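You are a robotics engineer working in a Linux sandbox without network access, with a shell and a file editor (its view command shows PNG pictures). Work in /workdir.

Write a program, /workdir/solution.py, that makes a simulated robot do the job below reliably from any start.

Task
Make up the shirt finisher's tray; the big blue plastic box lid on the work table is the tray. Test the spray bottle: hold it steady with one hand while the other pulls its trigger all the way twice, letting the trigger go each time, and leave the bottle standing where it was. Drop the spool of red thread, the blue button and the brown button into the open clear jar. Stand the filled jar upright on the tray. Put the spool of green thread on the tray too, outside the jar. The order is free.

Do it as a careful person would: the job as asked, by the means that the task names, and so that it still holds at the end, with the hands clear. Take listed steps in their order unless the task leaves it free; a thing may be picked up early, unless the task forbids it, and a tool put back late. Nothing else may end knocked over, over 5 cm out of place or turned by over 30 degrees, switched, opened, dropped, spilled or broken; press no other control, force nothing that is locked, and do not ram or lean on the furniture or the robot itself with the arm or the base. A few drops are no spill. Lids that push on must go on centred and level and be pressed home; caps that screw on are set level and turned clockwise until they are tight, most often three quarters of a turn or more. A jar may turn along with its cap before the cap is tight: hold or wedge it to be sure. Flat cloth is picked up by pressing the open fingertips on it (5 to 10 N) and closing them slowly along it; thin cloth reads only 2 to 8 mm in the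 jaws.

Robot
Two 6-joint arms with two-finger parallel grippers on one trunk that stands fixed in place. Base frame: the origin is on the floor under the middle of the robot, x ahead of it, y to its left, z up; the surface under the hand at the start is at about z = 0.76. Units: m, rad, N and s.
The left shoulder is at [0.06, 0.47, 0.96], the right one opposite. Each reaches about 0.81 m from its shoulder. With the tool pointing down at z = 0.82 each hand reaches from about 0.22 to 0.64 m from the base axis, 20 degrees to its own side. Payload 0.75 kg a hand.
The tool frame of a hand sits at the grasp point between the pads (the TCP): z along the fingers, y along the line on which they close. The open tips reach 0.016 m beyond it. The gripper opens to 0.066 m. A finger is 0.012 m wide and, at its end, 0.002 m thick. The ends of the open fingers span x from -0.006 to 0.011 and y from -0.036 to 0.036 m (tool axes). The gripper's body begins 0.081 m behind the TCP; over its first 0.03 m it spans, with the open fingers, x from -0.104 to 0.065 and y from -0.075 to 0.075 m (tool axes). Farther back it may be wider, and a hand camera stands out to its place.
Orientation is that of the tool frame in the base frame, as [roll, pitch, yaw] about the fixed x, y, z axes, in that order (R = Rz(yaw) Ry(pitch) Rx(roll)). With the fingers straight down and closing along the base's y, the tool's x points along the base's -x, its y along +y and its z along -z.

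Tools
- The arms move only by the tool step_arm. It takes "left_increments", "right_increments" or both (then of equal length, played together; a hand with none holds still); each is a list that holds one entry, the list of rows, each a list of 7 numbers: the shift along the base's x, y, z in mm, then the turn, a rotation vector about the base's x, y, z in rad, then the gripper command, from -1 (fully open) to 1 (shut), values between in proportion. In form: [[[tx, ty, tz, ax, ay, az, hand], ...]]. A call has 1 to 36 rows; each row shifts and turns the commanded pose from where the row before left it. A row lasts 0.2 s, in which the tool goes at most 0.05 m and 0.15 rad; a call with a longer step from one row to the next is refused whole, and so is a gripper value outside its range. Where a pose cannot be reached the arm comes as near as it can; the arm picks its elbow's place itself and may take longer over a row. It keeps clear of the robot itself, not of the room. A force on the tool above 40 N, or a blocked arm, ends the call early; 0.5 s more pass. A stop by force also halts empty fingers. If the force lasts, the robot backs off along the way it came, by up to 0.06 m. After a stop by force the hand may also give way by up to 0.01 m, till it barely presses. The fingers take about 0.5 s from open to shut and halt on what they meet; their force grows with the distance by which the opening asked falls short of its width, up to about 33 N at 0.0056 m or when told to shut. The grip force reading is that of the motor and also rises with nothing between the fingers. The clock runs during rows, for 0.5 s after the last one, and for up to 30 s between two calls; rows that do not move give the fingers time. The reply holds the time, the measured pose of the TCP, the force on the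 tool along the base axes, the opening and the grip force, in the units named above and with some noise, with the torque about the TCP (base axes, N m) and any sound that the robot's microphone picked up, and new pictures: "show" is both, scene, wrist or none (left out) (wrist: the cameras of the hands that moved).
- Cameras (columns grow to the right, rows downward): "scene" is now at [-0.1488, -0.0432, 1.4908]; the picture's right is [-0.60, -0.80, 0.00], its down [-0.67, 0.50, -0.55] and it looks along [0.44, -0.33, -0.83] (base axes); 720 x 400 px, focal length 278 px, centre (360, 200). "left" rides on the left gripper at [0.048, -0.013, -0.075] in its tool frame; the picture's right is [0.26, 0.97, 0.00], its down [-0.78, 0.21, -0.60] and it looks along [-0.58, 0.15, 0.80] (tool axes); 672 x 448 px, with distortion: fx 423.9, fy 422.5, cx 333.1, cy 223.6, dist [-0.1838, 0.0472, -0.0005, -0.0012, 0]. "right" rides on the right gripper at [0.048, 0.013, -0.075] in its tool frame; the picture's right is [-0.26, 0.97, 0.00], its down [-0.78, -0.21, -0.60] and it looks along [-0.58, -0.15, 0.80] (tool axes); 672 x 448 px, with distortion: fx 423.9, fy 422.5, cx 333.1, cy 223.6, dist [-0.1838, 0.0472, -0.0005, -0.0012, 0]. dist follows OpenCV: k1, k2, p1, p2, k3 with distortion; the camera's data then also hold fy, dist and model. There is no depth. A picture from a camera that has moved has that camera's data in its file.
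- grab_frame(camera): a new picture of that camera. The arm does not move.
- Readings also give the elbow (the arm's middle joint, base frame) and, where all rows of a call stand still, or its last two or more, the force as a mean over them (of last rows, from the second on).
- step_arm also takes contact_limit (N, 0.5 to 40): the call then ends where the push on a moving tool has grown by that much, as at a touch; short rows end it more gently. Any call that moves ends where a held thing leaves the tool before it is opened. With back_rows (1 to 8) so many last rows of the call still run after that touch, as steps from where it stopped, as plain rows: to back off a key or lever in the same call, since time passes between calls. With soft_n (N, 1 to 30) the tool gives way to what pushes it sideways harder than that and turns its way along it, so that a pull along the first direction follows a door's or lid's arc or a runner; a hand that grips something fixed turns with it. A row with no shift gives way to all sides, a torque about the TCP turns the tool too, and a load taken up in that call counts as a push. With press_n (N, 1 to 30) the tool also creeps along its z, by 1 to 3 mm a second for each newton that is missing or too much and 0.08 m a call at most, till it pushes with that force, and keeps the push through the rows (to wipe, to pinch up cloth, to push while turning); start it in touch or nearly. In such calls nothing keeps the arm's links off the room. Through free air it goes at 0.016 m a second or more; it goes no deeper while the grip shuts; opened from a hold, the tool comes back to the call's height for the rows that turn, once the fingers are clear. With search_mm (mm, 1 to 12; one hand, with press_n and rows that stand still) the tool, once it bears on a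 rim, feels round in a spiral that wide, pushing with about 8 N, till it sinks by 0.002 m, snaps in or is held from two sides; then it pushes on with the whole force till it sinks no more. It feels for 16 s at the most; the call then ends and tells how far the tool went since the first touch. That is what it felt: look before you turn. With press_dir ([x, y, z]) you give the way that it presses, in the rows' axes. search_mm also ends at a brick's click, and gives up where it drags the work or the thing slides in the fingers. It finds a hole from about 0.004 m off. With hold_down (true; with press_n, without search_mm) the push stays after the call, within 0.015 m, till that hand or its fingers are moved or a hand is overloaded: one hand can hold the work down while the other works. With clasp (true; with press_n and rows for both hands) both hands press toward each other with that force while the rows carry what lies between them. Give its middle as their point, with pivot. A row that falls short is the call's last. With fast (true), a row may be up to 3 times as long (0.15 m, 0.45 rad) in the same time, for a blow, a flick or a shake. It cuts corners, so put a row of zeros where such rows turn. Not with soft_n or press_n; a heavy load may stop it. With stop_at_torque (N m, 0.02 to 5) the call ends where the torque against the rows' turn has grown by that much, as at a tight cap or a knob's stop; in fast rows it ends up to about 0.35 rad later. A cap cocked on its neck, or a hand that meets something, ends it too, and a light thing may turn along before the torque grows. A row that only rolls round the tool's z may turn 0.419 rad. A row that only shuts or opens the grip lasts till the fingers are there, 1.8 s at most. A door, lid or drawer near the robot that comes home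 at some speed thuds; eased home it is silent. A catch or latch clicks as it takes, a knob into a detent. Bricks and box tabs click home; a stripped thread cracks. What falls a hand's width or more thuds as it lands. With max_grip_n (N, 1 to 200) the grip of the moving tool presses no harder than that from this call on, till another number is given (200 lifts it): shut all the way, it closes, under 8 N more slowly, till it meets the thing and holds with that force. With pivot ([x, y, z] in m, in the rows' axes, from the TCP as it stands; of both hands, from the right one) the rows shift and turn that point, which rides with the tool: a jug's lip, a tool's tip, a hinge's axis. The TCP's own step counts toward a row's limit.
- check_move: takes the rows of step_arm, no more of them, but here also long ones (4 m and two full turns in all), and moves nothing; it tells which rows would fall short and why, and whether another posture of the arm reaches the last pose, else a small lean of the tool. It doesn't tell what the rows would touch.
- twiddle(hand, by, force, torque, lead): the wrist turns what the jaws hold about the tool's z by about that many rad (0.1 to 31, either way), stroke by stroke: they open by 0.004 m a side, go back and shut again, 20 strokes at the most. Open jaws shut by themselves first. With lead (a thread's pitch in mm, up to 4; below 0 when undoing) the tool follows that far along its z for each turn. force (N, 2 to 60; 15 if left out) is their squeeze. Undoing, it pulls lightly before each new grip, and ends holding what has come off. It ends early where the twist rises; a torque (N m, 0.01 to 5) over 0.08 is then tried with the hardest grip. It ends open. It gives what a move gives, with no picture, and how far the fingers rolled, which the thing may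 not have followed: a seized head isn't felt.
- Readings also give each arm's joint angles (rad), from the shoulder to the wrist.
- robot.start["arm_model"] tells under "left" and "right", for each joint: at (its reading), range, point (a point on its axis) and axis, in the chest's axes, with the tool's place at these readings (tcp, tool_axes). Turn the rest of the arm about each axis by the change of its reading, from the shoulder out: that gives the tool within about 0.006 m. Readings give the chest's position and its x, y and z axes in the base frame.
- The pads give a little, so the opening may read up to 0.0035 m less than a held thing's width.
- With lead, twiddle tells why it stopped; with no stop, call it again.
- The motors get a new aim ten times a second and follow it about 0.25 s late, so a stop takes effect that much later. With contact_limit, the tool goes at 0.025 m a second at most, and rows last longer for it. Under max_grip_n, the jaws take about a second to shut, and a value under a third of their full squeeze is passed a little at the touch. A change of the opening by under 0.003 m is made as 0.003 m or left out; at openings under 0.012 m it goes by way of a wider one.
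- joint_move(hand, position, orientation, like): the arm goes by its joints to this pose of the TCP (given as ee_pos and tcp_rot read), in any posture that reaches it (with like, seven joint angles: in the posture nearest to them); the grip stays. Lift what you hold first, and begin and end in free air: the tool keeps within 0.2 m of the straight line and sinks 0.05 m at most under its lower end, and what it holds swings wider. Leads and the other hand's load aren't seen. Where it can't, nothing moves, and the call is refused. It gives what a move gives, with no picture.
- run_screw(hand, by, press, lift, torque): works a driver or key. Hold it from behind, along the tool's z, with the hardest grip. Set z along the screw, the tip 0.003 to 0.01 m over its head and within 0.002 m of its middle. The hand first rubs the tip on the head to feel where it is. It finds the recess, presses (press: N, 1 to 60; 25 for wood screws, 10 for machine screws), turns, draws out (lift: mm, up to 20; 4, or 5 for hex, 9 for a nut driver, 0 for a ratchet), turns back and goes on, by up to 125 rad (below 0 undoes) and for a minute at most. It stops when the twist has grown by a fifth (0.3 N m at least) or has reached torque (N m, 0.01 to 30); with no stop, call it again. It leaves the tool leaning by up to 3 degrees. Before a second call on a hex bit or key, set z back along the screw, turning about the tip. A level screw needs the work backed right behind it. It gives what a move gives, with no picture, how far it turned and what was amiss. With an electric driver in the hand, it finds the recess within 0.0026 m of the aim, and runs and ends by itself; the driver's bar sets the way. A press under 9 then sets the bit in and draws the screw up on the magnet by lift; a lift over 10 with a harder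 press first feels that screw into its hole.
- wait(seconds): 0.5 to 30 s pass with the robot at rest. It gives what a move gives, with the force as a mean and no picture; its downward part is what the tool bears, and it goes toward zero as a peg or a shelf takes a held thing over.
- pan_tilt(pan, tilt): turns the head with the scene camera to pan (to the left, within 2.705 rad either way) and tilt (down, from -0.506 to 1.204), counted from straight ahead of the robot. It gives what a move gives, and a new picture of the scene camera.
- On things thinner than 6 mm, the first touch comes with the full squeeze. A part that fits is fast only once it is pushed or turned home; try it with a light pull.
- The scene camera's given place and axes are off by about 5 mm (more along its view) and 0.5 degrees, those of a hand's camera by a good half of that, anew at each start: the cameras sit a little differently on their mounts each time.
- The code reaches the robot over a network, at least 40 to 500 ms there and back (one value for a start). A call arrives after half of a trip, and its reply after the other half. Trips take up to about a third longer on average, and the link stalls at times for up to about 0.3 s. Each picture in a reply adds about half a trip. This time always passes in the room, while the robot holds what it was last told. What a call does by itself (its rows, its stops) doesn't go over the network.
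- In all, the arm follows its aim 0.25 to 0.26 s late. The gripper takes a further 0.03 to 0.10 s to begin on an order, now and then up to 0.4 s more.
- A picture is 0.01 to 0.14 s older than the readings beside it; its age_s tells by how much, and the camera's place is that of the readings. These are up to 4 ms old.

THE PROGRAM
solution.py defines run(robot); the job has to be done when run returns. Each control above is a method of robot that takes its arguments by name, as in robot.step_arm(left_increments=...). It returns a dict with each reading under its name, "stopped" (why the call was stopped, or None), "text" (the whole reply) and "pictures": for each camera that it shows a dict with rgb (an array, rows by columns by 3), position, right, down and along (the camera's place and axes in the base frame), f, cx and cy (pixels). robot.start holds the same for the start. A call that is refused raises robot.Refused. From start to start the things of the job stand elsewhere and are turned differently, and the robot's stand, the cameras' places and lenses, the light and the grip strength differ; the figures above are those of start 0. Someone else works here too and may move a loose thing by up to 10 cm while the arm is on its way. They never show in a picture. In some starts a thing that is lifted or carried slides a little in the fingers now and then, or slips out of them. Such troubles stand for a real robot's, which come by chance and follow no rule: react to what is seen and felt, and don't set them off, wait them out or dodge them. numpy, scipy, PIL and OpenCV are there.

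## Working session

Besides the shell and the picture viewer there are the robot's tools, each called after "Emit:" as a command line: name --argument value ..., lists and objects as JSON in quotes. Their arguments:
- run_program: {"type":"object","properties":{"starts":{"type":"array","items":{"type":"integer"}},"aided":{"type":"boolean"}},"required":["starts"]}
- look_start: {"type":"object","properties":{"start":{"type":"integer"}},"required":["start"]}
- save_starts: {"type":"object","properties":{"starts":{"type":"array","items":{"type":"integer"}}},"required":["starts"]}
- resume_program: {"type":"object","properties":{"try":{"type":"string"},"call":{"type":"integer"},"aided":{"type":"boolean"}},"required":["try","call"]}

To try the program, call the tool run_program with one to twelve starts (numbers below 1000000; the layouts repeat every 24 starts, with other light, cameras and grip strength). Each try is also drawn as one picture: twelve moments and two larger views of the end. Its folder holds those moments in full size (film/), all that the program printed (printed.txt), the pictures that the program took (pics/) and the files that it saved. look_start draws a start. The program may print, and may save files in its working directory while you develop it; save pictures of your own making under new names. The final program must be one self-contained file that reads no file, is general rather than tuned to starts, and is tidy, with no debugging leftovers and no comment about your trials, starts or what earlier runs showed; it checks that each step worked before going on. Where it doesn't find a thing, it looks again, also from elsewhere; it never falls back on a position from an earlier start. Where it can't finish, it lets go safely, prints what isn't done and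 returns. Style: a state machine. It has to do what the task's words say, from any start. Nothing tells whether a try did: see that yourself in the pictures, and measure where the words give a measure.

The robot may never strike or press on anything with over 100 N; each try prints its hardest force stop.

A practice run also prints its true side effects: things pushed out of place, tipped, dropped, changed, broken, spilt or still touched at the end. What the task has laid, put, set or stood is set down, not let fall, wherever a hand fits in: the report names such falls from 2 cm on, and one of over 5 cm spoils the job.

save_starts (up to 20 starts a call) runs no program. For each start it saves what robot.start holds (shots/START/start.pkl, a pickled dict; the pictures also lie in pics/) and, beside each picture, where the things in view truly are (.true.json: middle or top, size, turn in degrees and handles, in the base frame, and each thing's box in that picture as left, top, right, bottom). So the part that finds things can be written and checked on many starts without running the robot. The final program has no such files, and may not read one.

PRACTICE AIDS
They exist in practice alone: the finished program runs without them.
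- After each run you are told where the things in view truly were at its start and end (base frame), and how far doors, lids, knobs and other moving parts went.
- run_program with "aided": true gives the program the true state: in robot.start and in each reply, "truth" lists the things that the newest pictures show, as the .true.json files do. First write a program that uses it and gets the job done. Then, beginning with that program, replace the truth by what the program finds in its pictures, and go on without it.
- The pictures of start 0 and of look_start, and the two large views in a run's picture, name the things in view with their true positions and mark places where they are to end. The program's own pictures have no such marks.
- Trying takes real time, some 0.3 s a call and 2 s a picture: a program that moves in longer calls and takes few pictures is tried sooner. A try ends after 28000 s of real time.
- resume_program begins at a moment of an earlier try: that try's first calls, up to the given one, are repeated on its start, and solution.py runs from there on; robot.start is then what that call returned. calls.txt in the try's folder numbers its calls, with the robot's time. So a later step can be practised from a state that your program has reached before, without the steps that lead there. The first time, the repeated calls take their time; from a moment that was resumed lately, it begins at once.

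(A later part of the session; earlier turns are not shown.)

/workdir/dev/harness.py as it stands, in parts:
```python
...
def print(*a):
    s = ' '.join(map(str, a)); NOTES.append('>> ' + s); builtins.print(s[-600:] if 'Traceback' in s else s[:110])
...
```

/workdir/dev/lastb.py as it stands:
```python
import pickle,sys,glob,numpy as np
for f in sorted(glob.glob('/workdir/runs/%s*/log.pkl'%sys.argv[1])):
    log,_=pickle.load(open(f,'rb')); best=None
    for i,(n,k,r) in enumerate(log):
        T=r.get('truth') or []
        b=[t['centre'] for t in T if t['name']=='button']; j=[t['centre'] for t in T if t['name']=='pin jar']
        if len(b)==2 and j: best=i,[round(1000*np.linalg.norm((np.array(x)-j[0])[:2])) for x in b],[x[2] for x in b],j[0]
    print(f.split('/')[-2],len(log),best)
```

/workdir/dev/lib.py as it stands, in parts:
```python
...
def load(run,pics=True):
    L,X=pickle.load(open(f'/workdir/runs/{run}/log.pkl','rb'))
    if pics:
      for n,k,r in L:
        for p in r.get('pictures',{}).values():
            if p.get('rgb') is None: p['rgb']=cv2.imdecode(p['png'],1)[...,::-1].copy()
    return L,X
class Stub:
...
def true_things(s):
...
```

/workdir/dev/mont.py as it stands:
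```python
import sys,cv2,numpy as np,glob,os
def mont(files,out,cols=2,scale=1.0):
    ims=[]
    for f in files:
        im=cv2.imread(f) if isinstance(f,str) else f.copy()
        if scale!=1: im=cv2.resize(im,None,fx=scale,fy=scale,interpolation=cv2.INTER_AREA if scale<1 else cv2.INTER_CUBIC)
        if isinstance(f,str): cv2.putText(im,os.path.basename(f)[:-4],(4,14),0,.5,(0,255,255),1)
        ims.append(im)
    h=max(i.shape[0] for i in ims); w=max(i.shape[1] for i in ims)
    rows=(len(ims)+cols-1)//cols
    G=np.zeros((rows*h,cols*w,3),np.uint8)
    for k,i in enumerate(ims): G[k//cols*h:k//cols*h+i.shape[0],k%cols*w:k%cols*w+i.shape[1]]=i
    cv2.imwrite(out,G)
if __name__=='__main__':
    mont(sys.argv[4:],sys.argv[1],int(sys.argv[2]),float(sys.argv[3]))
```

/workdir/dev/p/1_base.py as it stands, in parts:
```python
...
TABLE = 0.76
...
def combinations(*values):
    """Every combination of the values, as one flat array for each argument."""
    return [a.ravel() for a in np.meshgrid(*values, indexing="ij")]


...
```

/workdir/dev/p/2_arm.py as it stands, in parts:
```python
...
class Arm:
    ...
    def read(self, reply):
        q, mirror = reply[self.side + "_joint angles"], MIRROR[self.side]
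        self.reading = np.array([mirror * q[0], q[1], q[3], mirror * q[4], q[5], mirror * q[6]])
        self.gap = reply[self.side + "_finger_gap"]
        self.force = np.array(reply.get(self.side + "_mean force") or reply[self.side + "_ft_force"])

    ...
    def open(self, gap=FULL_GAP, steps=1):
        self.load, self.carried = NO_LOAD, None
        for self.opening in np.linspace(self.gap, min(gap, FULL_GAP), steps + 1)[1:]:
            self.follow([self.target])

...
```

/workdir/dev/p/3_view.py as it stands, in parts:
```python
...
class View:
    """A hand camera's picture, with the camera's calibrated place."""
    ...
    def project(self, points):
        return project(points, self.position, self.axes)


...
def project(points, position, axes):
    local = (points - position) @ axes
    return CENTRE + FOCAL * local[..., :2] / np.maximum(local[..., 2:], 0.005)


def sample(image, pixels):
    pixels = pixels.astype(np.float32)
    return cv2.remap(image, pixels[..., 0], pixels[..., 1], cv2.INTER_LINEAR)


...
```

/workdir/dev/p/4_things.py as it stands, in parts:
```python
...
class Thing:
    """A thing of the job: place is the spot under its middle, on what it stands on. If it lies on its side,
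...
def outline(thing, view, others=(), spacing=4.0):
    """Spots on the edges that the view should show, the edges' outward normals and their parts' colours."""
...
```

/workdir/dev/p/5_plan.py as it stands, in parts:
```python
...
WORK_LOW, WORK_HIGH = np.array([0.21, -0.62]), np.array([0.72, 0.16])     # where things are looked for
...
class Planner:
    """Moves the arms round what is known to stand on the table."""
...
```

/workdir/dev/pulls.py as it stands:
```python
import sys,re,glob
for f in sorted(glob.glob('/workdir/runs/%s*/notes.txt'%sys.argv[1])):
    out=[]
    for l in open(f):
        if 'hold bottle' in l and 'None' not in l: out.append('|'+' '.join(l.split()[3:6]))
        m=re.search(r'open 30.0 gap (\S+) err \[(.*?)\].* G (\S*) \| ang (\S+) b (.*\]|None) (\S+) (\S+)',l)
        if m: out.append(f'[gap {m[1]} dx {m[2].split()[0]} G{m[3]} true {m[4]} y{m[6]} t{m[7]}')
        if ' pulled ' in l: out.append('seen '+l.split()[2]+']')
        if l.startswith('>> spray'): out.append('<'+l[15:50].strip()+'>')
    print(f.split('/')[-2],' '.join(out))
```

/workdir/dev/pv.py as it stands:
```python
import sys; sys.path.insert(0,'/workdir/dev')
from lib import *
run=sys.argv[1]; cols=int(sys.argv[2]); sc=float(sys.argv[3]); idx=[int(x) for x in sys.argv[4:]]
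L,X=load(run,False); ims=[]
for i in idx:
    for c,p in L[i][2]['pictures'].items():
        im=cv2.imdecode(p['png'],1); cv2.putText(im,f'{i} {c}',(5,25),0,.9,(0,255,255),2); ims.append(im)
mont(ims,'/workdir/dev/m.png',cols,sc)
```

```bash
cd /workdir/dev; python3 pulls.py 025 | cut -c1-150; python3 lastb.py 025; head -14 ../runs/025_start81/notes.txt | cut -c1-170; python3 - <<'E'
from lib import *
L,X=load('025_start81',False); print([i for i,l in enumerate(L) if l[0]=='grab_frame'][:18])
import subprocess; subprocess.run(['python3','pv.py','025_start81','4','0.42']+[str(i) for i,l in enumerate(L) if l[0]=='grab_frame'][:12])
E
sed -n 40,60p lib.py
```

```text
025_start101 |left -105 85 [gap 50.0 dx -1.3 G32.4 true 20.0 y-179.0 t0 seen 22.1] [gap 49.7 dx -2.4 G32.1 true 20.0 y-178.0 t1 seen 22.0]
025_start103 |left -120 85 [gap 50.2 dx -3.2 G31.6 true 20.0 y-179.0 t1 seen 22.8] [gap 49.5 dx 1.7 G33.1 true 20.0 y-179.0 t1 seen 21.2]
025_start81 
025_start88 |left -120 85 [gap 50.0 dx 1.1 G28.8 true 20.0 y-176.0 t0 seen 22.2] [gap 48.0 dx -3.1 G29.8 true 20.0 y-171.0 t3 seen 21.6]
025_start90 |left -120 85 [gap 50.0 dx -1. G29.6 true 20.0 y-180.0 t0 seen 21.9] [gap 49.7 dx -4.2 G30.1 true 20.0 y-180.0 t1 seen 22.0]
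025_start94 |left -105 85 [gap 50.0 dx -2.3 G29.8 true 20.0 y-179.0 t1 seen 21.8] [gap 49.9 dx -1.8 G29.9 true 20.0 y-179.0 t1 seen 21.8]
025_start96 |left -105 85 [gap 50.4 dx -1.8 G30.5 true 20.0 y-179.0 t0 seen 22.3] [gap 49.9 dx -1.8 G29.7 true 20.0 y-178.0 t1 seen 21.8]
025_start101 350 (281, [19, 10], [0.788, 0.785], [0.537, -0.218, 0.845])
025_start103 327 (242, [4, 21], [0.785, 0.787], [0.537, -0.11, 0.845])
025_start81 208 (207, [90, 291], [0.762, 0.762], [0.278, -0.12, 0.826])
025_start88 318 (317, [21, 20], [0.785, 0.789], [0.536, -0.168, 0.845])
025_start90 357 (356, [19, 22], [0.785, 0.794], [0.539, -0.112, 0.845])
025_start94 340 (339, [20, 20], [0.785, 0.785], [0.54, -0.16, 0.845])
025_start96 348 (347, [17, 11], [0.785, 0.785], [0.536, -0.221, 0.845])
46 seek tray None
46 seek bottle [417.7 -64.7 760. ] 208  e0.93 c0.34 s9.4
46 seek jar [ 285.3 -123.5  760. ] 0  e1.09 c0.00 s12.4
46 seek red spool [ 305.7 -232.3  760. ] 0  e1.45 c0.34 s14.3
46 seek green spool [424.   27.5 760. ] 0  e1.07 c0.54 s8.7
46 seek blue button [ 374.2 -131.5  760. ] 0  e1.93 c0.26 s12.7
46 seek brown button [ 449.5 -362.9  760. ] 0  e1.94 c0.83 s10.7
46 seek tray None
46 explored [ 0.8  0.2 -0.2 -2.3 -1.7  1.4] [ 0.9 -3.8  4.7] | [ 0.5 -0.1 -0.4 -1.6 -0.5 -2.9] [-1.3  1.2 -0.7]
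49 confirm bottle r sh1.00 e1.30 c0.10 [ 1.7 -1.1]
49 confirm jar r sh1.00 e1.30 c0.00 [1.4 0.2]
49 confirm red spool r sh1.00 e1.17 c0.11 [1.  0.8]
49 confirm blue button r sh1.00 e1.39 c0.04 [ 0.6 -0.8]
49 confirm brown button r sh1.00 e1.41 c0.74 [0.8 0.8]
[6, 8, 12, 15, 17, 19, 21, 24, 26, 28, 32, 34, 36, 39, 41, 43, 46, 49]
def true_views(run):
    import geo
    from geo import Cam
    sys.modules['__main__'].Cam=Cam
    C=pickle.load(open(f'/workdir/dev/{run}_true.pkl','rb')); L=pickle.load(open(f'/workdir/runs/{run}/log.pkl','rb')); P=Planner(Stub(L)); V=[]
    for c in C:
        if c.sd[:3].max()>.002: continue
        a=P.arms[c.side=='left']; a.reading=c.q; a.partner=None
        v=View(L[c.i][2]['pictures'][c.side],a); v.position,v.axes=c.p2,c.R2; v.i=c.i; V.append(v)
    return V
def crop(v,t,others=(),size=330,pad=14,draw=True):
    px=v.project(np.vstack([c for c,_ in t.parts()])); c=(px.min(0)+px.max(0))/2; h=(px.max(0)-px.min(0)).max()/2+pad; k=size/2/h
    M=np.array([[k,0,size/2-k*c[0]],[0,k,size/2-k*c[1]]]); im=cv2.warpAffine(v.rgb[...,::-1],M,(size,size),flags=cv2.INTER_CUBIC)
    if draw:
        for p in v.project(outline(t,v,others)[0])@M[:,:2].T+M[:,2]: cv2.circle(im,(int(round(p[0])),int(round(p[1]))),1,(0,255,0),-1)
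    return im
def sight(v,t):
    s=agreement(t,v,np.zeros((1,4)))[0,0]; n=len(outline(t,v)[0]); return s/max(n,1)

def replay_cal(run):
    """views with the calibration and things that the program had at the time"""
```

View /workdir/dev/m.png

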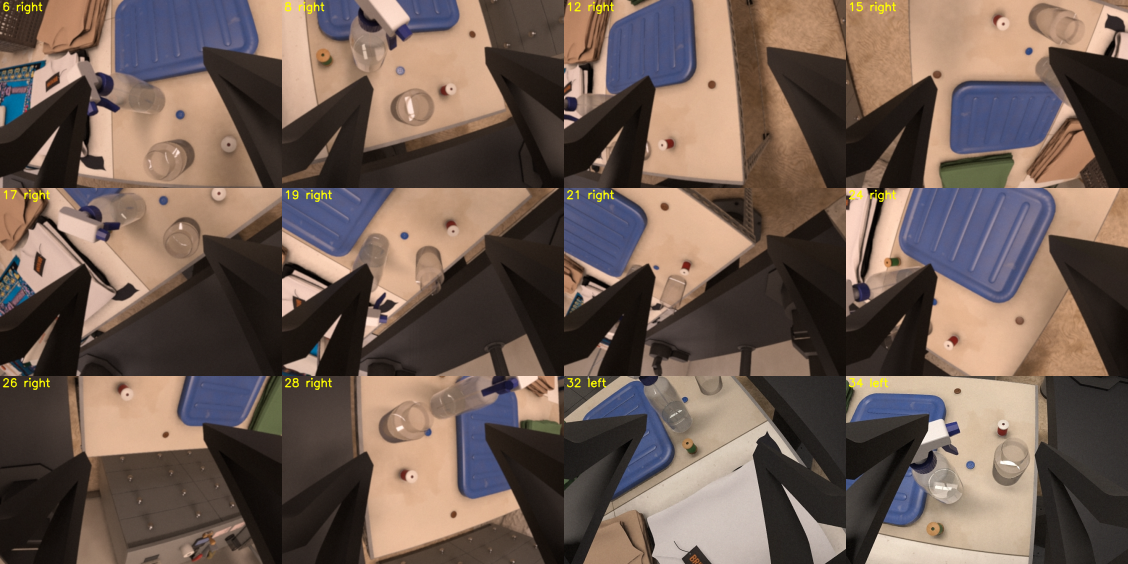

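```bash
cd /workdir/dev; sed -n 60,90p lib.py; cat > col1.py <<'E'
from lib import *
out={}
files=[f for f in sorted(glob.glob('/workdir/runs/0*/log.pkl')) if int(f.split('/')[-2][:3])>=14 and '021_' not in f]
for f in files[int(sys.argv[1])::2]:
    run=f.split('/')[-2]
    try: L,X=load(run,False)
    except Exception: continue
    E=[x for x in X if x[0]=='explored']
    if not E: continue
    _,n,T,err=E[0]; P=None
    for _,k,r in L[:n+1]:
        for p in r.get('pictures',{}).values(): p['rgb']=cv2.imdecode(p['png'],1)[...,::-1].copy()
    P=Planner(Stub(L)); V=[]
    for a,e in zip(P.arms,err): a.errors=e
    for i,(nm,k,r) in enumerate(L[:n+1]):
        if 'left_ee_pos' in r:
            for a in P.arms: a.read(r)
        if nm=='grab_frame': V.append(View(r['pictures'][k['camera']],P.arms[k['camera']=='left'],True))
    T={k:Thing(k,*v) for k,v in T.items()}; T.setdefault('tray',true_things(int(run[9:]))['tray'])
    for a in P.arms:
        D={}
        for v in V:
            if v.arm is not a: continue
            im=cv2.GaussianBlur(v.rgb,(0,0),.8)
            g=np.column_stack(combinations(np.linspace(.23,.45,20),T['tray'].place[1]+np.linspace(-.22,.15,20),TABLE))[None]; px=v.project(g)
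            D.setdefault('table',[]).append(sample(im,px)[sample(v.free,px)>0])
            g=np.column_stack(combinations(*np.linspace(WORK_LOW,WORK_HIGH,30).T,TABLE))[None]; px=v.project(g)
            D.setdefault('work',[]).append(sample(im,px)[sample(v.free,px)>0])
            for name,t in T.items():
                s,nn,c=outline(t,v,[o for k,o in T.items() if k not in(name,'tray')])
                if not len(s) or name=='jar': continue
                px=(v.project(s)-(5 if name=='tray' else 2.8)*nn)[None]
                for col in set(c)-{'clear','plain','trigger'}:
                    D.setdefault(name[:4]+' '+col,[]).append(sample(im,px)[0][(sample(v.free,px)[0]>0)&(c==col)])
        out[run,a.side]=D
pickle.dump(out,open(f'/tmp/col{sys.argv[1]}.pkl','wb'))
E
export OMP_NUM_THREADS=1; time (python3 col1.py 0 & python3 col1.py 1; wait); cat > col2.py <<'E'
import pickle,numpy as np
np.set_printoptions(precision=2,suppress=True,linewidth=170)
O={**pickle.load(open('/tmp/col0.pkl','rb')),**pickle.load(open('/tmp/col1.pkl','rb'))}
def ch(p):
    l=np.log(p.astype(float)+8); return np.c_[l[:,0]-l[:,1],l[:,1]-l[:,2],l[:,1]]
K=sorted(O); M={n:np.array([np.median(ch(np.vstack(O[k][n])),0) if n in O[k] and len(np.vstack(O[k][n]))>20 else [np.nan]*3 for k in K]) for n in O[K[0]]}
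t=M['table']; print(len(K),'table pct',*np.percentile(t,[0,5,50,95,100],axis=0).T)
for j in (0,1,2): print([(K[i][0][:3]+K[i][0][9:]+K[i][1][0],round(t[i,j],2).item()) for i in np.argsort(t[:,j])[[0,1,2,-3,-2,-1]]])
for n,m in M.items():
    if n=='table': continue
    ok=np.isfinite(m[:,0]); A=np.c_[t-np.median(t,0),np.ones(len(t))][ok]; B=np.linalg.lstsq(A,m[ok],rcond=None)[0]
    print(n,'mean',m[ok].mean(0),'sd',m[ok].std(0),'minus table sd',(m-t)[ok].std(0),'fit sd',(m[ok]-A@B).std(0),'slopes',np.diag(B),'bright',B[2])
W=[np.std([np.median(ch(p),0) for p in O[k]['table'] if len(p)>40],0) for k in K]; print('within',np.mean(W,0),np.max(W,0))
E
python3 col2.py
```

```text
    """views with the calibration and things that the program had at the time"""
    P,V,L,X=replay(run); S=[x for x in X if x[0] in('confirm','explored','hold')]
    for a,e in zip(P.arms,S[-1][3]): a.errors=e
    def things_at(i):
        s=[x for x in S if x[1]<=i] or S[:1]; return {k:Thing(k,*v) for k,v in s[-1][2].items()}
    for v in V: v.renew()
    return P,{v.i:v for v in V},L,X,things_at
138 table pct [-0.02  0.03  0.08  0.14  0.21] [0.03 0.07 0.13 0.18 0.24] [4.98 5.08 5.25 5.43 5.48]
[('01937l', -0.02), ('02275r', 0.02), ('01722r', 0.02), ('01615l', 0.21), ('01715l', 0.21), ('02581r', 0.21)]
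[('02275r', 0.03), ('01721r', 0.04), ('02275l', 0.05), ('01613l', 0.2), ('01615l', 0.24), ('01715l', 0.24)]
[('01715l', 4.98), ('0144r', 5.0), ('01615l', 5.02), ('01722r', 5.46), ('02590r', 5.46), ('01937r', 5.48)]
work mean [0.06 0.09 5.11] sd [0.04 0.04 0.11] minus table sd [0.01 0.02 0.06] fit sd [0.01 0.02 0.06] slopes [1.07 0.94 0.89] bright [-0.01 -0.01  0.89]
tray blue mean [-0.18 -0.38  4.57] sd [0.04 0.04 0.11] minus table sd [0.01 0.01 0.04] fit sd [0.01 0.01 0.04] slopes [1.03 1.06 1.05] bright [0.03 0.03 1.05]
bott navy mean [ 0.01 -0.36  4.09] sd [0.04 0.07 0.14] minus table sd [0.01 0.06 0.1 ] fit sd [0.01 0.06 0.1 ] slopes [1.09 0.96 1.02] bright [0.04 0.05 1.02]
red  red mean [0.57 0.13 4.17] sd [0.08 0.05 0.16] minus table sd [0.07 0.01 0.1 ] fit sd [0.07 0.01 0.1 ] slopes [0.93 1.18 1.27] bright [-0.13  0.    1.27]
gree green mean [-0.25  0.48  4.39] sd [0.06 0.05 0.11] minus table sd [0.04 0.03 0.05] fit sd [0.04 0.03 0.05] slopes [1.42 1.14 0.97] bright [0.12 0.   0.97]
gree wood mean [0.24 0.37 4.91] sd [0.04 0.04 0.1 ] minus table sd [0.01 0.01 0.05] fit sd [0.01 0.01 0.05] slopes [0.99 1.1  0.86] bright [ 0.01 -0.04  0.86]
blue blue mean [-0.24 -0.41  4.55] sd [0.06 0.05 0.13] minus table sd [0.05 0.04 0.07] fit sd [0.05 0.04 0.07] slopes [1.23 0.96 1.09] bright [0.08 0.07 1.09]
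brow brown mean [0.3  0.28 4.49] sd [0.05 0.05 0.13] minus table sd [0.03 0.03 0.06] fit sd [0.02 0.03 0.06] slopes [1.08 1.17 1.2 ] bright [ 0.01 -0.05  1.2 ]
within [0.   0.   0.07] [0.04 0.03 0.18]
real	0m20.841s
user	0m38.544s
sys	0m1.088s
```

```bash
cd /workdir; wc -l dev/p/*.py; sed -n 1,200p dev/p/4_things.py
```

```text
  208 dev/p/1_base.py
  187 dev/p/2_arm.py
  193 dev/p/3_view.py
  340 dev/p/4_things.py
  232 dev/p/5_plan.py
  690 dev/p/6_job.py
 1850 total

# ---------------------------------------------------------------- the things and how they are found

TRAY_HALF, TRAY_CORNER, TRAY_TOP, TRAY_FLOOR = np.array([0.14, 0.18]), 0.05, 0.023, 0.019
SPOOL_HEIGHT, JAR_HEIGHT = 0.043, 0.132
RADIUS = {"jar": 0.035, "spool": 0.014, "button": 0.011}
TRIGGER_PIVOT, TRIGGER_TRAVEL = np.array([0.0345, 0, 0.233]), np.radians(20)


def lathe(*rings):
    """Corners of a round part, from (height, radius) pairs in mm."""
    circle = heading(np.linspace(0, 2 * np.pi, 32, endpoint=False))
    return 1e-3 * np.vstack([radius * circle + height * UP for height, radius in rings])


def slab(width, *corners):
    """Corners of a flat part, from its width and its (x, z) outline in mm."""
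    return 1e-3 * np.array([[x, y, z] for x, z in corners for y in (-width / 2, width / 2)])


def spool(thread, flange, thickness):
    top = 1000 * SPOOL_HEIGHT
    return [(lathe((0, 14), (thickness, 14)), flange), (lathe((thickness, 12), (top - thickness, 12)), thread),
            (lathe((top - thickness, 14), (top, 14)), flange)]


def tray_slab():
    corners = lathe((1, 1000 * TRAY_CORNER), (1000 * TRAY_TOP, 1000 * TRAY_CORNER))
    return corners + np.sign(corners + 1e-9) * np.r_[TRAY_HALF - TRAY_CORNER, 0]


# Convex parts of each thing, with their colours. The spray bottle's nozzle points along its x.
SHAPES = {
    "tray": [(tray_slab(), "blue")],
    "bottle": [(lathe((0, 32), (100, 34), (130, 34), (155, 30), (163, 28), (171, 22), (178, 17)), "clear"),
               (lathe((185, 18), (204, 18)), "navy"),
               (slab(23.5, (-30, 222), (-21, 243), (-7, 251.5), (46, 251.5), (46, 233), (10, 233)), "plain"),
               (slab(23.5, (-30, 222), (-23, 218), (12, 218), (18, 233)), "plain"),
               (lathe((46, 7.2), (59, 7.2))[:, ::-1] + 0.2415 * UP, "navy"),
               (slab(11, (31, 233), (41, 233), (42, 205), (36, 205)), "trigger"),
               (slab(11, (36, 205), (42, 205), (50, 184), (46, 182)), "trigger")],
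    "jar": [(lathe((0, 31), (6, 35), (101, 35), (104, 24)), "clear"),
            (lathe((104, 22.5), (133, 24)), "clear"), (lathe((133, 23.5)), "clear")],
    "red spool": spool("red", "plain", 2),
    "green spool": spool("green", "wood", 6),
    "blue button": [(lathe((2, 11), (3.5, 11)), "blue")],
    "brown button": [(lathe((2, 11), (3.5, 11)), "brown")],
}
NAMES = list(SHAPES)
SHAPES["sprayer"] = SHAPES["bottle"][1:]
# The colour that gives each thing away, its height and the width of its patch.
TELLTALES = {"tray": ("blue", 0.02, 0.28), "bottle": ("navy", 0.194, 0.034),
             "red spool": ("red", 0.018, 0.022), "green spool": ("green", 0.018, 0.022),
             "blue button": ("blue", 0.003, 0.02), "brown button": ("brown", 0.003, 0.02)}
# Edge strength and share of the right colour from which on a thing counts as seen.
LEAST_MATCH = {"tray": (1.15, 0.1), "bottle": (0.78, 0.2), "sprayer": (0.7, 0.3), "jar": (0.7, 0.0),
               "spool": (0.8, 0.1), "button": (1.0, 0.1)}


class Thing:
    """A thing of the job: place is the spot under its middle, on what it stands on. If it lies on its side,
    its top points toward yaw."""

    def __init__(self, name, place, yaw=0.0, lying=False):
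        self.name, self.place, self.yaw, self.lying = name, np.array(place, float), yaw, lying
        self.kind, self.toppled = name.split()[-1], lying and name == "jar"
        self.length = max(corners[:, 2].max() for corners, _ in SHAPES[name])
        self.height = 2 * RADIUS[self.kind] if lying else self.length
        self.reach = self.length / 2 if lying else {"tray": 0.18, "bottle": 0.06, "jar": 0.035}.get(self.kind, 0.02)
        self.match = self.edge = self.colour = self.shown = 0.0

    def moved(self, shift=(0, 0, 0), turn=0.0):
        return Thing(self.name, self.place + shift, self.yaw + turn, self.lying)

    def distance(self, other):
        return np.linalg.norm((self.place - other.place)[:2])

    def overlaps(self, other):
        return self.distance(other) <= 0.8 * min(self.reach + other.reach, 0.07) - 0.016

    def parts(self):
        axes, origin = spin(2, self.yaw), self.place
        if self.lying:
            axes = axes @ spin(1, np.pi / 2)
            origin = origin + (self.height * UP - self.length * axes[:, 2]) / 2
        return [(origin + corners @ axes.T, colour) for corners, colour in SHAPES[self.name]]

    def blocks(self):
        def part(low, high, radius, half=(0, 0), ahead=0.0):
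            centre = self.place + ahead * heading(self.yaw)
            return block(centre, (centre[2] + low, centre[2] + high), half, radius, self.yaw)

        if self.kind == "tray":
            return [part(0, TRAY_TOP, TRAY_CORNER, TRAY_HALF - TRAY_CORNER)]
        if self.kind == "bottle":
            return [part(0, 0.13, 0.035), part(0.13, 0.168, 0.032), part(0.168, 0.22, 0.02),
                    part(0.216, 0.252, 0.011, (0.036, 0), 0.014), part(0.181, 0.22, 0.007, (0.003, 0), 0.041)]
        if self.lying:
            return [part(0, self.height, 0, (self.length / 2, self.height / 2))]
        if self.kind == "jar":
            return [part(0, 0.103, RADIUS["jar"]), part(0.103, JAR_HEIGHT, 0.0235)]
        return [part(0, self.height, RADIUS[self.kind])]


class Sprayer(Thing):
    """The top of the spray bottle. It may lean sideways and nod, and its trigger may be pulled, each by an angle."""

    def __init__(self, place, yaw, lean=0.0, nod=0.0, pull=0.0):
        super().__init__("sprayer", place, yaw)
        self.lean, self.nod, self.pull = lean, nod, pull
        self.pivot = self.place + spin(2, yaw) @ TRIGGER_PIVOT

    def moved(self, shift=(0, 0, 0), turn=0.0, lean=0.0, nod=0.0, pull=0.0):
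        return Sprayer(self.place + shift, self.yaw + turn, self.lean + lean, self.nod + nod, self.pull + pull)

    def parts(self):
        axes = spin(2, self.yaw) @ spin(0, self.lean) @ spin(1, self.nod)
        return [(self.pivot + (corners - TRIGGER_PIVOT) @ (axes @ spin(1, self.pull * (colour == "trigger"))).T, colour)
                for corners, colour in SHAPES["sprayer"]]


def ramp(value, low, high):
    return np.clip((value - low) / (high - low), 0, 1)


def colouring(view, colour, pixels):
    """How much the picture has of this colour at these pixels, from 0 to 1."""
    colour = "navy" if colour == "trigger" else colour
    if colour not in view.maps:
        red, green, blue = np.moveaxis(np.log(cv2.GaussianBlur(view.rgb, (0, 0), 0.8).astype(np.float32) + 8), 2, 0)
        warm, yellow = red - green, green - blue
        share = {
            "blue": lambda: ramp(-warm - yellow, 0.2, 0.55) * ramp(-warm, 0.03, 0.15),
            "navy": lambda: ramp(-yellow, 0.2, 0.45) * ramp(-warm / np.maximum(-yellow, 0.1), 0.5, 0.3),
            "red": lambda: ramp(warm, 0.35, 0.7) * ramp(yellow, 0.35, 0.15),
            "green": lambda: ramp(-warm, 0.03, 0.2) * ramp(yellow, 0.15, 0.4),
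            "wood": lambda: ramp(warm, 0.05, 0.15) * ramp(yellow, 0.2, 0.35),
            "brown": lambda: ramp(warm, 0.12, 0.28) * ramp(yellow, 0.05, 0.15) * ramp(green, 5.1, 4.8),
        }[colour]()
        view.maps[colour] = np.rint(255 * share).astype(np.uint8)
    return sample(view.maps[colour], pixels) / np.float32(255)


def edge_strength(view, pixels, normals, blur):
    """How much more the picture changes along the normals at these pixels than across them."""
    if blur not in view.maps:
        smooth = cv2.GaussianBlur(view.rgb.astype(np.float32), (0, 0), blur)
        x, y = (cv2.Sobel(smooth, cv2.CV_32F, *order, scale=blur / 8) for order in ((1, 0), (0, 1)))
        products = np.dstack([(x * x).mean(2), (x * y).mean(2), (y * y).mean(2)])
        view.maps[blur] = np.rint(8 * products.clip(-4000, 4000)).astype(np.int16)
    xx, xy, yy = np.moveaxis(sample(view.maps[blur], pixels) / np.float32(8), 2, 0)
    along = xx * normals[:, 0] ** 2 + 2 * xy * normals[:, 0] * normals[:, 1] + yy * normals[:, 1] ** 2
    edge = np.sqrt(np.maximum(along, 0)) - np.sqrt(np.maximum(xx + yy - along, 0))
    return np.sign(edge) * np.log1p(np.abs(edge) / 1.5)


def outline(thing, view, others=(), spacing=4.0):
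    """Spots on the edges that the view should show, the edges' outward normals and their parts' colours."""
    parts = [(corners, colour, True) for corners, colour in thing.parts()]
    parts += [(*part, False) for other in others for part in other.parts()]
    parts.sort(key=lambda part: np.linalg.norm(part[0].mean(0) - view.position))
    spots, normals, colours, covers = [np.zeros((0, 3))], [np.zeros((0, 2))], [], []
    for corners, colour, wanted in parts:
        if ((corners - view.position) @ view.axes[:, 2]).min() < 0.02:
            continue
        pixels = view.project(corners)
        hull = cv2.convexHull(pixels.astype(np.float32), returnPoints=False).ravel()
        sides = pixels[np.roll(hull, -1)] - pixels[hull]
        outward = unit(sides[:, ::-1] * [1, -1])
        if wanted:
            lengths = np.linalg.norm(sides, axis=1)
            at = np.linspace(0, lengths.sum(), int(np.clip(lengths.sum() / spacing, 8, 120)), endpoint=False)
            side = np.searchsorted(np.cumsum(lengths), at, side="right")
            share = 1 - (np.cumsum(lengths)[side] - at) / lengths[side]
            edge = corners[hull[side]] + share[:, None] * (corners[np.roll(hull, -1)[side]] - corners[hull[side]])
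            inner = view.project(edge) - 1.5 * outward[side]
            seen = np.ones(len(edge), bool)
            for cover_normals, cover_levels in covers:
                seen &= (inner @ cover_normals.T > cover_levels).any(1)
            spots.append(edge[seen])
            normals.append(outward[side][seen])
            colours += [colour] * seen.sum()
        if colour != "clear" or not wanted:
            covers.append((outward, (outward * pixels[hull]).sum(1)))
    return np.vstack(spots), np.vstack(normals), np.array(colours)


def agreement(thing, view, steps, others=(), blur=0.9, spacing=4.0):
    """For each step (x, y, z, turn) of the thing: how many of its edge spots are in sight, how strong the
    picture's edges are there, how many should and do have their part's colour, and which share is in sight."""
    spots, normals, colours = outline(thing, view, others, spacing)
    sums = np.zeros((5, len(steps)))
    if not len(spots):
        return sums
    arms = spots - thing.place
    moved = spots + steps[:, None, :3] + steps[:, 3, None, None] * np.cross(UP, arms)
    pixels = view.project(moved)
    free = sample(view.free, pixels)
    sums[0], sums[1], sums[4] = free.sum(1), (free * edge_strength(view, pixels, normals, blur)).sum(1), free.mean(1)
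    for colour in set(colours) - {"clear", "plain"}:
```

```bash
cd /workdir; cat dev/p/3_view.py; cat dev/lib.py
```

```text
# ---------------------------------------------------------------- pictures and calibration

FOCAL, SIZE = 423.0, (780, 490)         # of the pictures, once they are rid of distortion
CENTRE = np.array(SIZE) / 2
FINGER_APEX = np.array([[0.0083, -0.0335, 0.0155], [0.0083, 0.0335, 0.0155]])
# Corners of the two convex parts of a finger, y counted from its pad.
FINGER_OUTLINE = [1e-3 * np.array(corners) for corners in (
    [[9, -1, 17], [-2, -1, 17], [9, 3, 17], [-2, 3, 17], [21, -1, -45], [-16, -1, -45], [21, 27, -45], [-16, 27, -45],
     [-22, -1, -70], [-22, 27, -70]],
    [[20, -1, -36], [20, 27, -36], [28, -1, -45], [28, 27, -45], [32, -1, -60], [32, 27, -60],
     [-16, -1, -60], [-16, 27, -60]])]


class View:
    """A hand camera's picture, with the camera's calibrated place."""

    def __init__(self, picture, arm, mask_partner=False):
        self.arm, self.reading, self.gap, self.load = arm, arm.reading, arm.gap, arm.load
        tcp, axes = forward(arm.side, arm.reading)
        u, _, v = np.linalg.svd(np.column_stack([picture[key] for key in ("right", "down", "along")]))
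        self.mount = (np.array(picture["position"]) - tcp) @ axes, axes.T @ u @ v
        fx, fy = picture["f"], picture.get("fy", picture["f"])
        lens = np.array([[fx, 0, picture["cx"]], [0, fy, picture["cy"]], [0, 0, 1]])
        ideal = np.array([[FOCAL, 0, CENTRE[0]], [0, FOCAL, CENTRE[1]], [0, 0, 1]])
        maps = cv2.initUndistortRectifyMap(lens, np.array(picture.get("dist", [0] * 5), float), None, ideal,
                                           SIZE, cv2.CV_32FC1)
        raw = np.ascontiguousarray(picture["rgb"], np.uint8)
        self.rgb = cv2.remap(raw, *maps, cv2.INTER_CUBIC, borderMode=cv2.BORDER_REPLICATE)
        self.filled = cv2.erode(cv2.remap(np.ones(raw.shape[:2], np.uint8), *maps, cv2.INTER_NEAREST), np.ones((5, 5)),
                                borderValue=0)
        self.other_arm = mask_partner and arm_spheres(arm.partner.side, arm.partner.q, arm.partner.gap)
        self.maps = {}
        self.renew()

    def camera(self, errors):
        """Place and axes of the camera, in the tool frame and in the base frame, for these errors."""
        place, turned = corrected(self.mount, errors)
        tcp, axes = forward(self.arm.side, self.reading + errors[:6])
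        return (place, turned), (tcp + axes @ place, axes @ turned)

    def renew(self):
        """Applies the arm's calibration and marks the pixels that the robot itself leaves free."""
        in_tool, (self.position, self.axes) = self.camera(self.arm.errors)
        self.free = hand_window(self.filled, in_tool, self.gap, self.load)
        if self.other_arm:
            for centre, radius in zip((self.other_arm[0] - self.position) @ self.axes, self.other_arm[1]):
                if centre[2] > max(radius, 0.6 * np.hypot(*centre[:2])):
                    pixel = CENTRE + FOCAL * centre[:2] / centre[2]
                    size = FOCAL * radius * np.linalg.norm(centre) / centre[2] ** 2
                    cv2.circle(self.free, pixel.astype(int).tolist(), int(size), 0, -1)

    def unmasked(self):
        """The same view, with the fingers and their load not masked out."""
        view = copy.copy(self)
        view.free = self.filled
        return view

    def project(self, points):
        return project(points, self.position, self.axes)


def corrected(mount, errors):
    return mount[0] + errors[6:9], Rotation.from_rotvec(errors[9:]).as_matrix() @ mount[1]


def hand_window(frame, mount, gap, load):
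    """The frame without the pixels that the fingers and their load cover."""
    free = frame.copy()
    parts = [(part + [0, gap / 2, 0]) * [1, sign, 1] for part in FINGER_OUTLINE for sign in (-1, 1)]
    for part in filter(len, parts + [load]):
        cv2.fillConvexPoly(free, cv2.convexHull(project(part, *mount).astype(np.int32)), 0)
    return cv2.erode(free, np.ones((5, 5)))


def project(points, position, axes):
    local = (points - position) @ axes
    return CENTRE + FOCAL * local[..., :2] / np.maximum(local[..., 2:], 0.005)


def sample(image, pixels):
    pixels = pixels.astype(np.float32)
    return cv2.remap(image, pixels[..., 0], pixels[..., 1], cv2.INTER_LINEAR)


def rays(pixels):
    flat = (np.asarray(pixels, float) - CENTRE) / FOCAL
    return unit(np.concatenate([flat, np.ones_like(flat[..., :1])], -1))


def finger_apexes(views):
    """Pixels of the open fingers' outermost corners: they stay dark in all pictures of one hand."""
    bright = np.sort([view.rgb.max(2) for view in views], axis=0)[-2]
    expected = project(FINGER_APEX, *views[0].mount)
    dark = (cv2.GaussianBlur(bright, (0, 0), 1) < 0.5 * (40 + np.median(bright[:100]))).astype(np.uint8)
    dark = cv2.morphologyEx(dark, cv2.MORPH_OPEN, np.ones((3, 3)))
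    pixels = np.argwhere(dark)[:, ::-1]
    found = []
    for apex, other in (expected, expected[::-1]):
        near = pixels[np.linalg.norm(pixels - apex, axis=1) < 70]
        if not len(near):
            return None
        found.append(near[np.argmax(near @ [0.5 * np.sign(other[0] - apex[0]), -1])])
    return np.array(found, float)


def features(view):
    """Distinct spots of the picture as laid flat on the table: their places, rays and descriptions."""
    x, y = np.arange(0.1, 0.95, 0.001), np.arange(-0.7, 0.6, 0.001)
    grid = np.column_stack(combinations(x, y, TABLE + 0.02)).reshape(len(x), len(y), 3)
    mask = sample(view.free, view.project(grid)) * (np.linalg.norm(grid - view.position, axis=2) < 0.75)
    if not mask.any():
        return None
    shown = np.ix_(*(np.arange(some[0], some[-1] + 1) for some in map(np.flatnonzero, (mask.any(1), mask.any(0)))))
    grid, mask = grid[shown], mask[shown]
    flat = sample(cv2.cvtColor(view.rgb, cv2.COLOR_RGB2GRAY), view.project(grid))
    sift = cv2.SIFT_create(1500, contrastThreshold=0.008, enable_precise_upscale=True)
    points = {point.pt: point for point in sift.detect(flat, cv2.erode(mask, np.ones((9, 9))))}
    if len(points) < 10:
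        return None
    for point in points.values():
        point.angle = 0
    points, words = sift.compute(flat, list(points.values()))
    places = grid[0, 0] + 0.001 * np.array([[point.pt[1], point.pt[0], 0] for point in points])
    return places, rays(view.project(places)), np.sqrt(words / words.sum(1, keepdims=True))


def match_features(views):
    """Pairs of rays to the same spot: the two views' numbers and the two directions."""
    found = [(k, *some) for k, some in enumerate(map(features, views)) if some]
    pairs = []
    for (i, places_i, rays_i, words_i), (j, places_j, rays_j, words_j) in itertools.combinations(found, 2):
        if np.linalg.norm(views[i].position - views[j].position) > 0.03:
            likeness = words_i @ words_j.T * (cdist(places_i, places_j) < 0.08)
            best = likeness.argmax(1)
            second, first = np.sqrt(np.maximum(2 - 2 * np.partition(likeness, -2, axis=1)[:, -2:], 0)).T
            mutual = likeness.argmax(0)[best] == np.arange(len(best))
            good = np.flatnonzero(mutual & (first < np.minimum(0.8 * second, 0.45)))
            pairs += [(i, j, *rays_i[k], *rays_j[best[k]]) for k in good[np.argsort(first[good] / second[good])[:40]]]
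    pairs = np.reshape(pairs, (-1, 8))
    return pairs[:, 0].astype(int), pairs[:, 1].astype(int), pairs[:, 2:5], pairs[:, 5:]


def calibrate(arms, views, matches, marks=()):
    """Fits the joint offsets and camera mounts so that all pictures agree; returns how many matches do.

    marks holds, for spots of known height, that height and the (view, pixel) sightings.
    """
    spread = np.tile([0.02, 0.007, 0.007, 0.03, 0.03, 0.03] + [0.004] * 3 + [0.004] * 3, (len(arms), 1))
    own = [[view for view in views if view.arm is arm and view.gap > FULL_GAP - 0.001] for arm in arms]
    apexes = [finger_apexes(some) if len(some) > 2 else None for some in own]
    first, second, first_rays, second_rays = matches

    def misses(x):
        errors = dict(zip(arms, x.reshape(spread.shape) * spread))
        cameras = {view: view.camera(errors[view.arm]) for view in views}
        positions, axes = (np.array([cameras[view][1][k] for view in views]) for k in (0, 1))
        a = np.einsum("nij,nj->ni", axes[first], first_rays)
        b = np.einsum("nij,nj->ni", axes[second], second_rays)
        baseline = unit(positions[second] - positions[first])
        across_a, across_b = np.cross(baseline, a), np.cross(baseline, b)
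        epipolar = FOCAL * (across_a * b).sum(1) / np.sqrt((across_a ** 2 + across_b ** 2).sum(1) + 1e-9)
        rest = [np.zeros(0)]
        for some, apex in zip(own, apexes):
            if apex is not None:
                rest.append((project(FINGER_APEX, *cameras[some[0]][0]) - apex).ravel())
        for z, sightings in marks:
            spots = []
            for view, pixel in sightings:
                position, turned = cameras[view][1]
                direction = turned @ rays(pixel)
                spots.append((position + direction * (z - position[2]) / direction[2])[:2])
            rest.append(2000 * (spots - np.mean(spots, axis=0)).ravel())
        return epipolar, np.concatenate(rest)

    x = (np.array([arm.errors for arm in arms]) / spread).ravel()
    for scale in (7, 4, 2.5, 1.5, 1) if marks else (30, 20, 12, 7, 4, 2.5, 1.5, 1, 1):
        epipolar, rest = misses(x)
        weights = 0.7 / scale / (1 + (epipolar / scale) ** 2)
        rest_weights = 1 / np.sqrt(1 + (rest / (2 * scale)) ** 2)

        def residuals(guess):
            epipolar, rest = misses(guess)
            return np.r_[weights * epipolar, rest_weights * rest, guess]

        x = least_squares(residuals, x, max_nfev=3).x
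    for arm, errors in zip(arms, x.reshape(spread.shape) * spread):
        arm.target = arm.target + (errors - arm.errors)[:6]
        arm.errors = errors
    for view in views:
        view.renew()
    return int((np.abs(misses(x)[0]) < 1).sum())

import pickle,sys,glob,json,os,time
for _f in sorted(glob.glob('/workdir/dev/p/*.py')): exec(compile(open(_f).read(),_f,'exec'))
np.set_printoptions(precision=4, suppress=True, linewidth=170)
from mont import mont
exec(open('/workdir/dev/trace.py').read())
def load(run,pics=True):
    L,X=pickle.load(open(f'/workdir/runs/{run}/log.pkl','rb'))
    if pics:
      for n,k,r in L:
        for p in r.get('pictures',{}).values():
            if p.get('rgb') is None: p['rgb']=cv2.imdecode(p['png'],1)[...,::-1].copy()
    return L,X
class Stub:
    Refused=Exception
    def __init__(s,L): s.start=L[0][2]
def replay(run,upto=None):
    L,X=load(run); P=Planner(Stub(L)); V=[]
    for i,(n,k,r) in enumerate(L[:upto]):
        if 'left_ee_pos' in r:
            for a in P.arms: a.read(r)
        if n=='grab_frame' and k['camera']!='scene':
            a=P.arms[k['camera']=='left']; v=View(r['pictures'][k['camera']],a,True); v.i=i; V.append(v)
    return P,V,L,X
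def truth(s):
    T={}
    for c in ['scene','right','left']:
        for t in json.load(open(f'/workdir/shots/{s%24}/pics/000_{c}.true.json'))['things']: T[(t['name'],tuple(t['centre']))]=t
    return list(T.values())
def shade(v):
    im=v.rgb[...,::-1].copy(); c,_=cv2.findContours(v.free,cv2.RETR_LIST,cv2.CHAIN_APPROX_SIMPLE); cv2.drawContours(im,c,-1,(0,255,0),1); return im
def true_things(s):
    T={}
    for t in truth(s):
        p=np.r_[t['centre'][:2],TABLE]
        if t['name']=='spray bottle': T['bottle']=Thing('bottle',p,np.arctan2(-.469,-.883))
        if t['name']=='pin jar': T['jar']=Thing('jar',p)
        if t['name']=='box lid': T['tray']=Thing('tray',p,np.radians(t['yaw']+90))
        if t['name'] in('button','thread spool'): T.setdefault(t['name'],[]).append(p)
    return T
def true_views(run):
    import geo
    from geo import Cam
    sys.modules['__main__'].Cam=Cam
    C=pickle.load(open(f'/workdir/dev/{run}_true.pkl','rb')); L=pickle.load(open(f'/workdir/runs/{run}/log.pkl','rb')); P=Planner(Stub(L)); V=[]
    for c in C:
        if c.sd[:3].max()>.002: continue
        a=P.arms[c.side=='left']; a.reading=c.q; a.partner=None
        v=View(L[c.i][2]['pictures'][c.side],a); v.position,v.axes=c.p2,c.R2; v.i=c.i; V.append(v)
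    return V
def crop(v,t,others=(),size=330,pad=14,draw=True):
    px=v.project(np.vstack([c for c,_ in t.parts()])); c=(px.min(0)+px.max(0))/2; h=(px.max(0)-px.min(0)).max()/2+pad; k=size/2/h
    M=np.array([[k,0,size/2-k*c[0]],[0,k,size/2-k*c[1]]]); im=cv2.warpAffine(v.rgb[...,::-1],M,(size,size),flags=cv2.INTER_CUBIC)
    if draw:
        for p in v.project(outline(t,v,others)[0])@M[:,:2].T+M[:,2]: cv2.circle(im,(int(round(p[0])),int(round(p[1]))),1,(0,255,0),-1)
    return im
def sight(v,t):
    s=agreement(t,v,np.zeros((1,4)))[0,0]; n=len(outline(t,v)[0]); return s/max(n,1)

def replay_cal(run):
    """views with the calibration and things that the program had at the time"""
    P,V,L,X=replay(run); S=[x for x in X if x[0] in('confirm','explored','hold')]
    for a,e in zip(P.arms,S[-1][3]): a.errors=e
    def things_at(i):
        s=[x for x in S if x[1]<=i] or S[:1]; return {k:Thing(k,*v) for k,v in s[-1][2].items()}
    for v in V: v.renew()
    return P,{v.i:v for v in V},L,X,things_at
```

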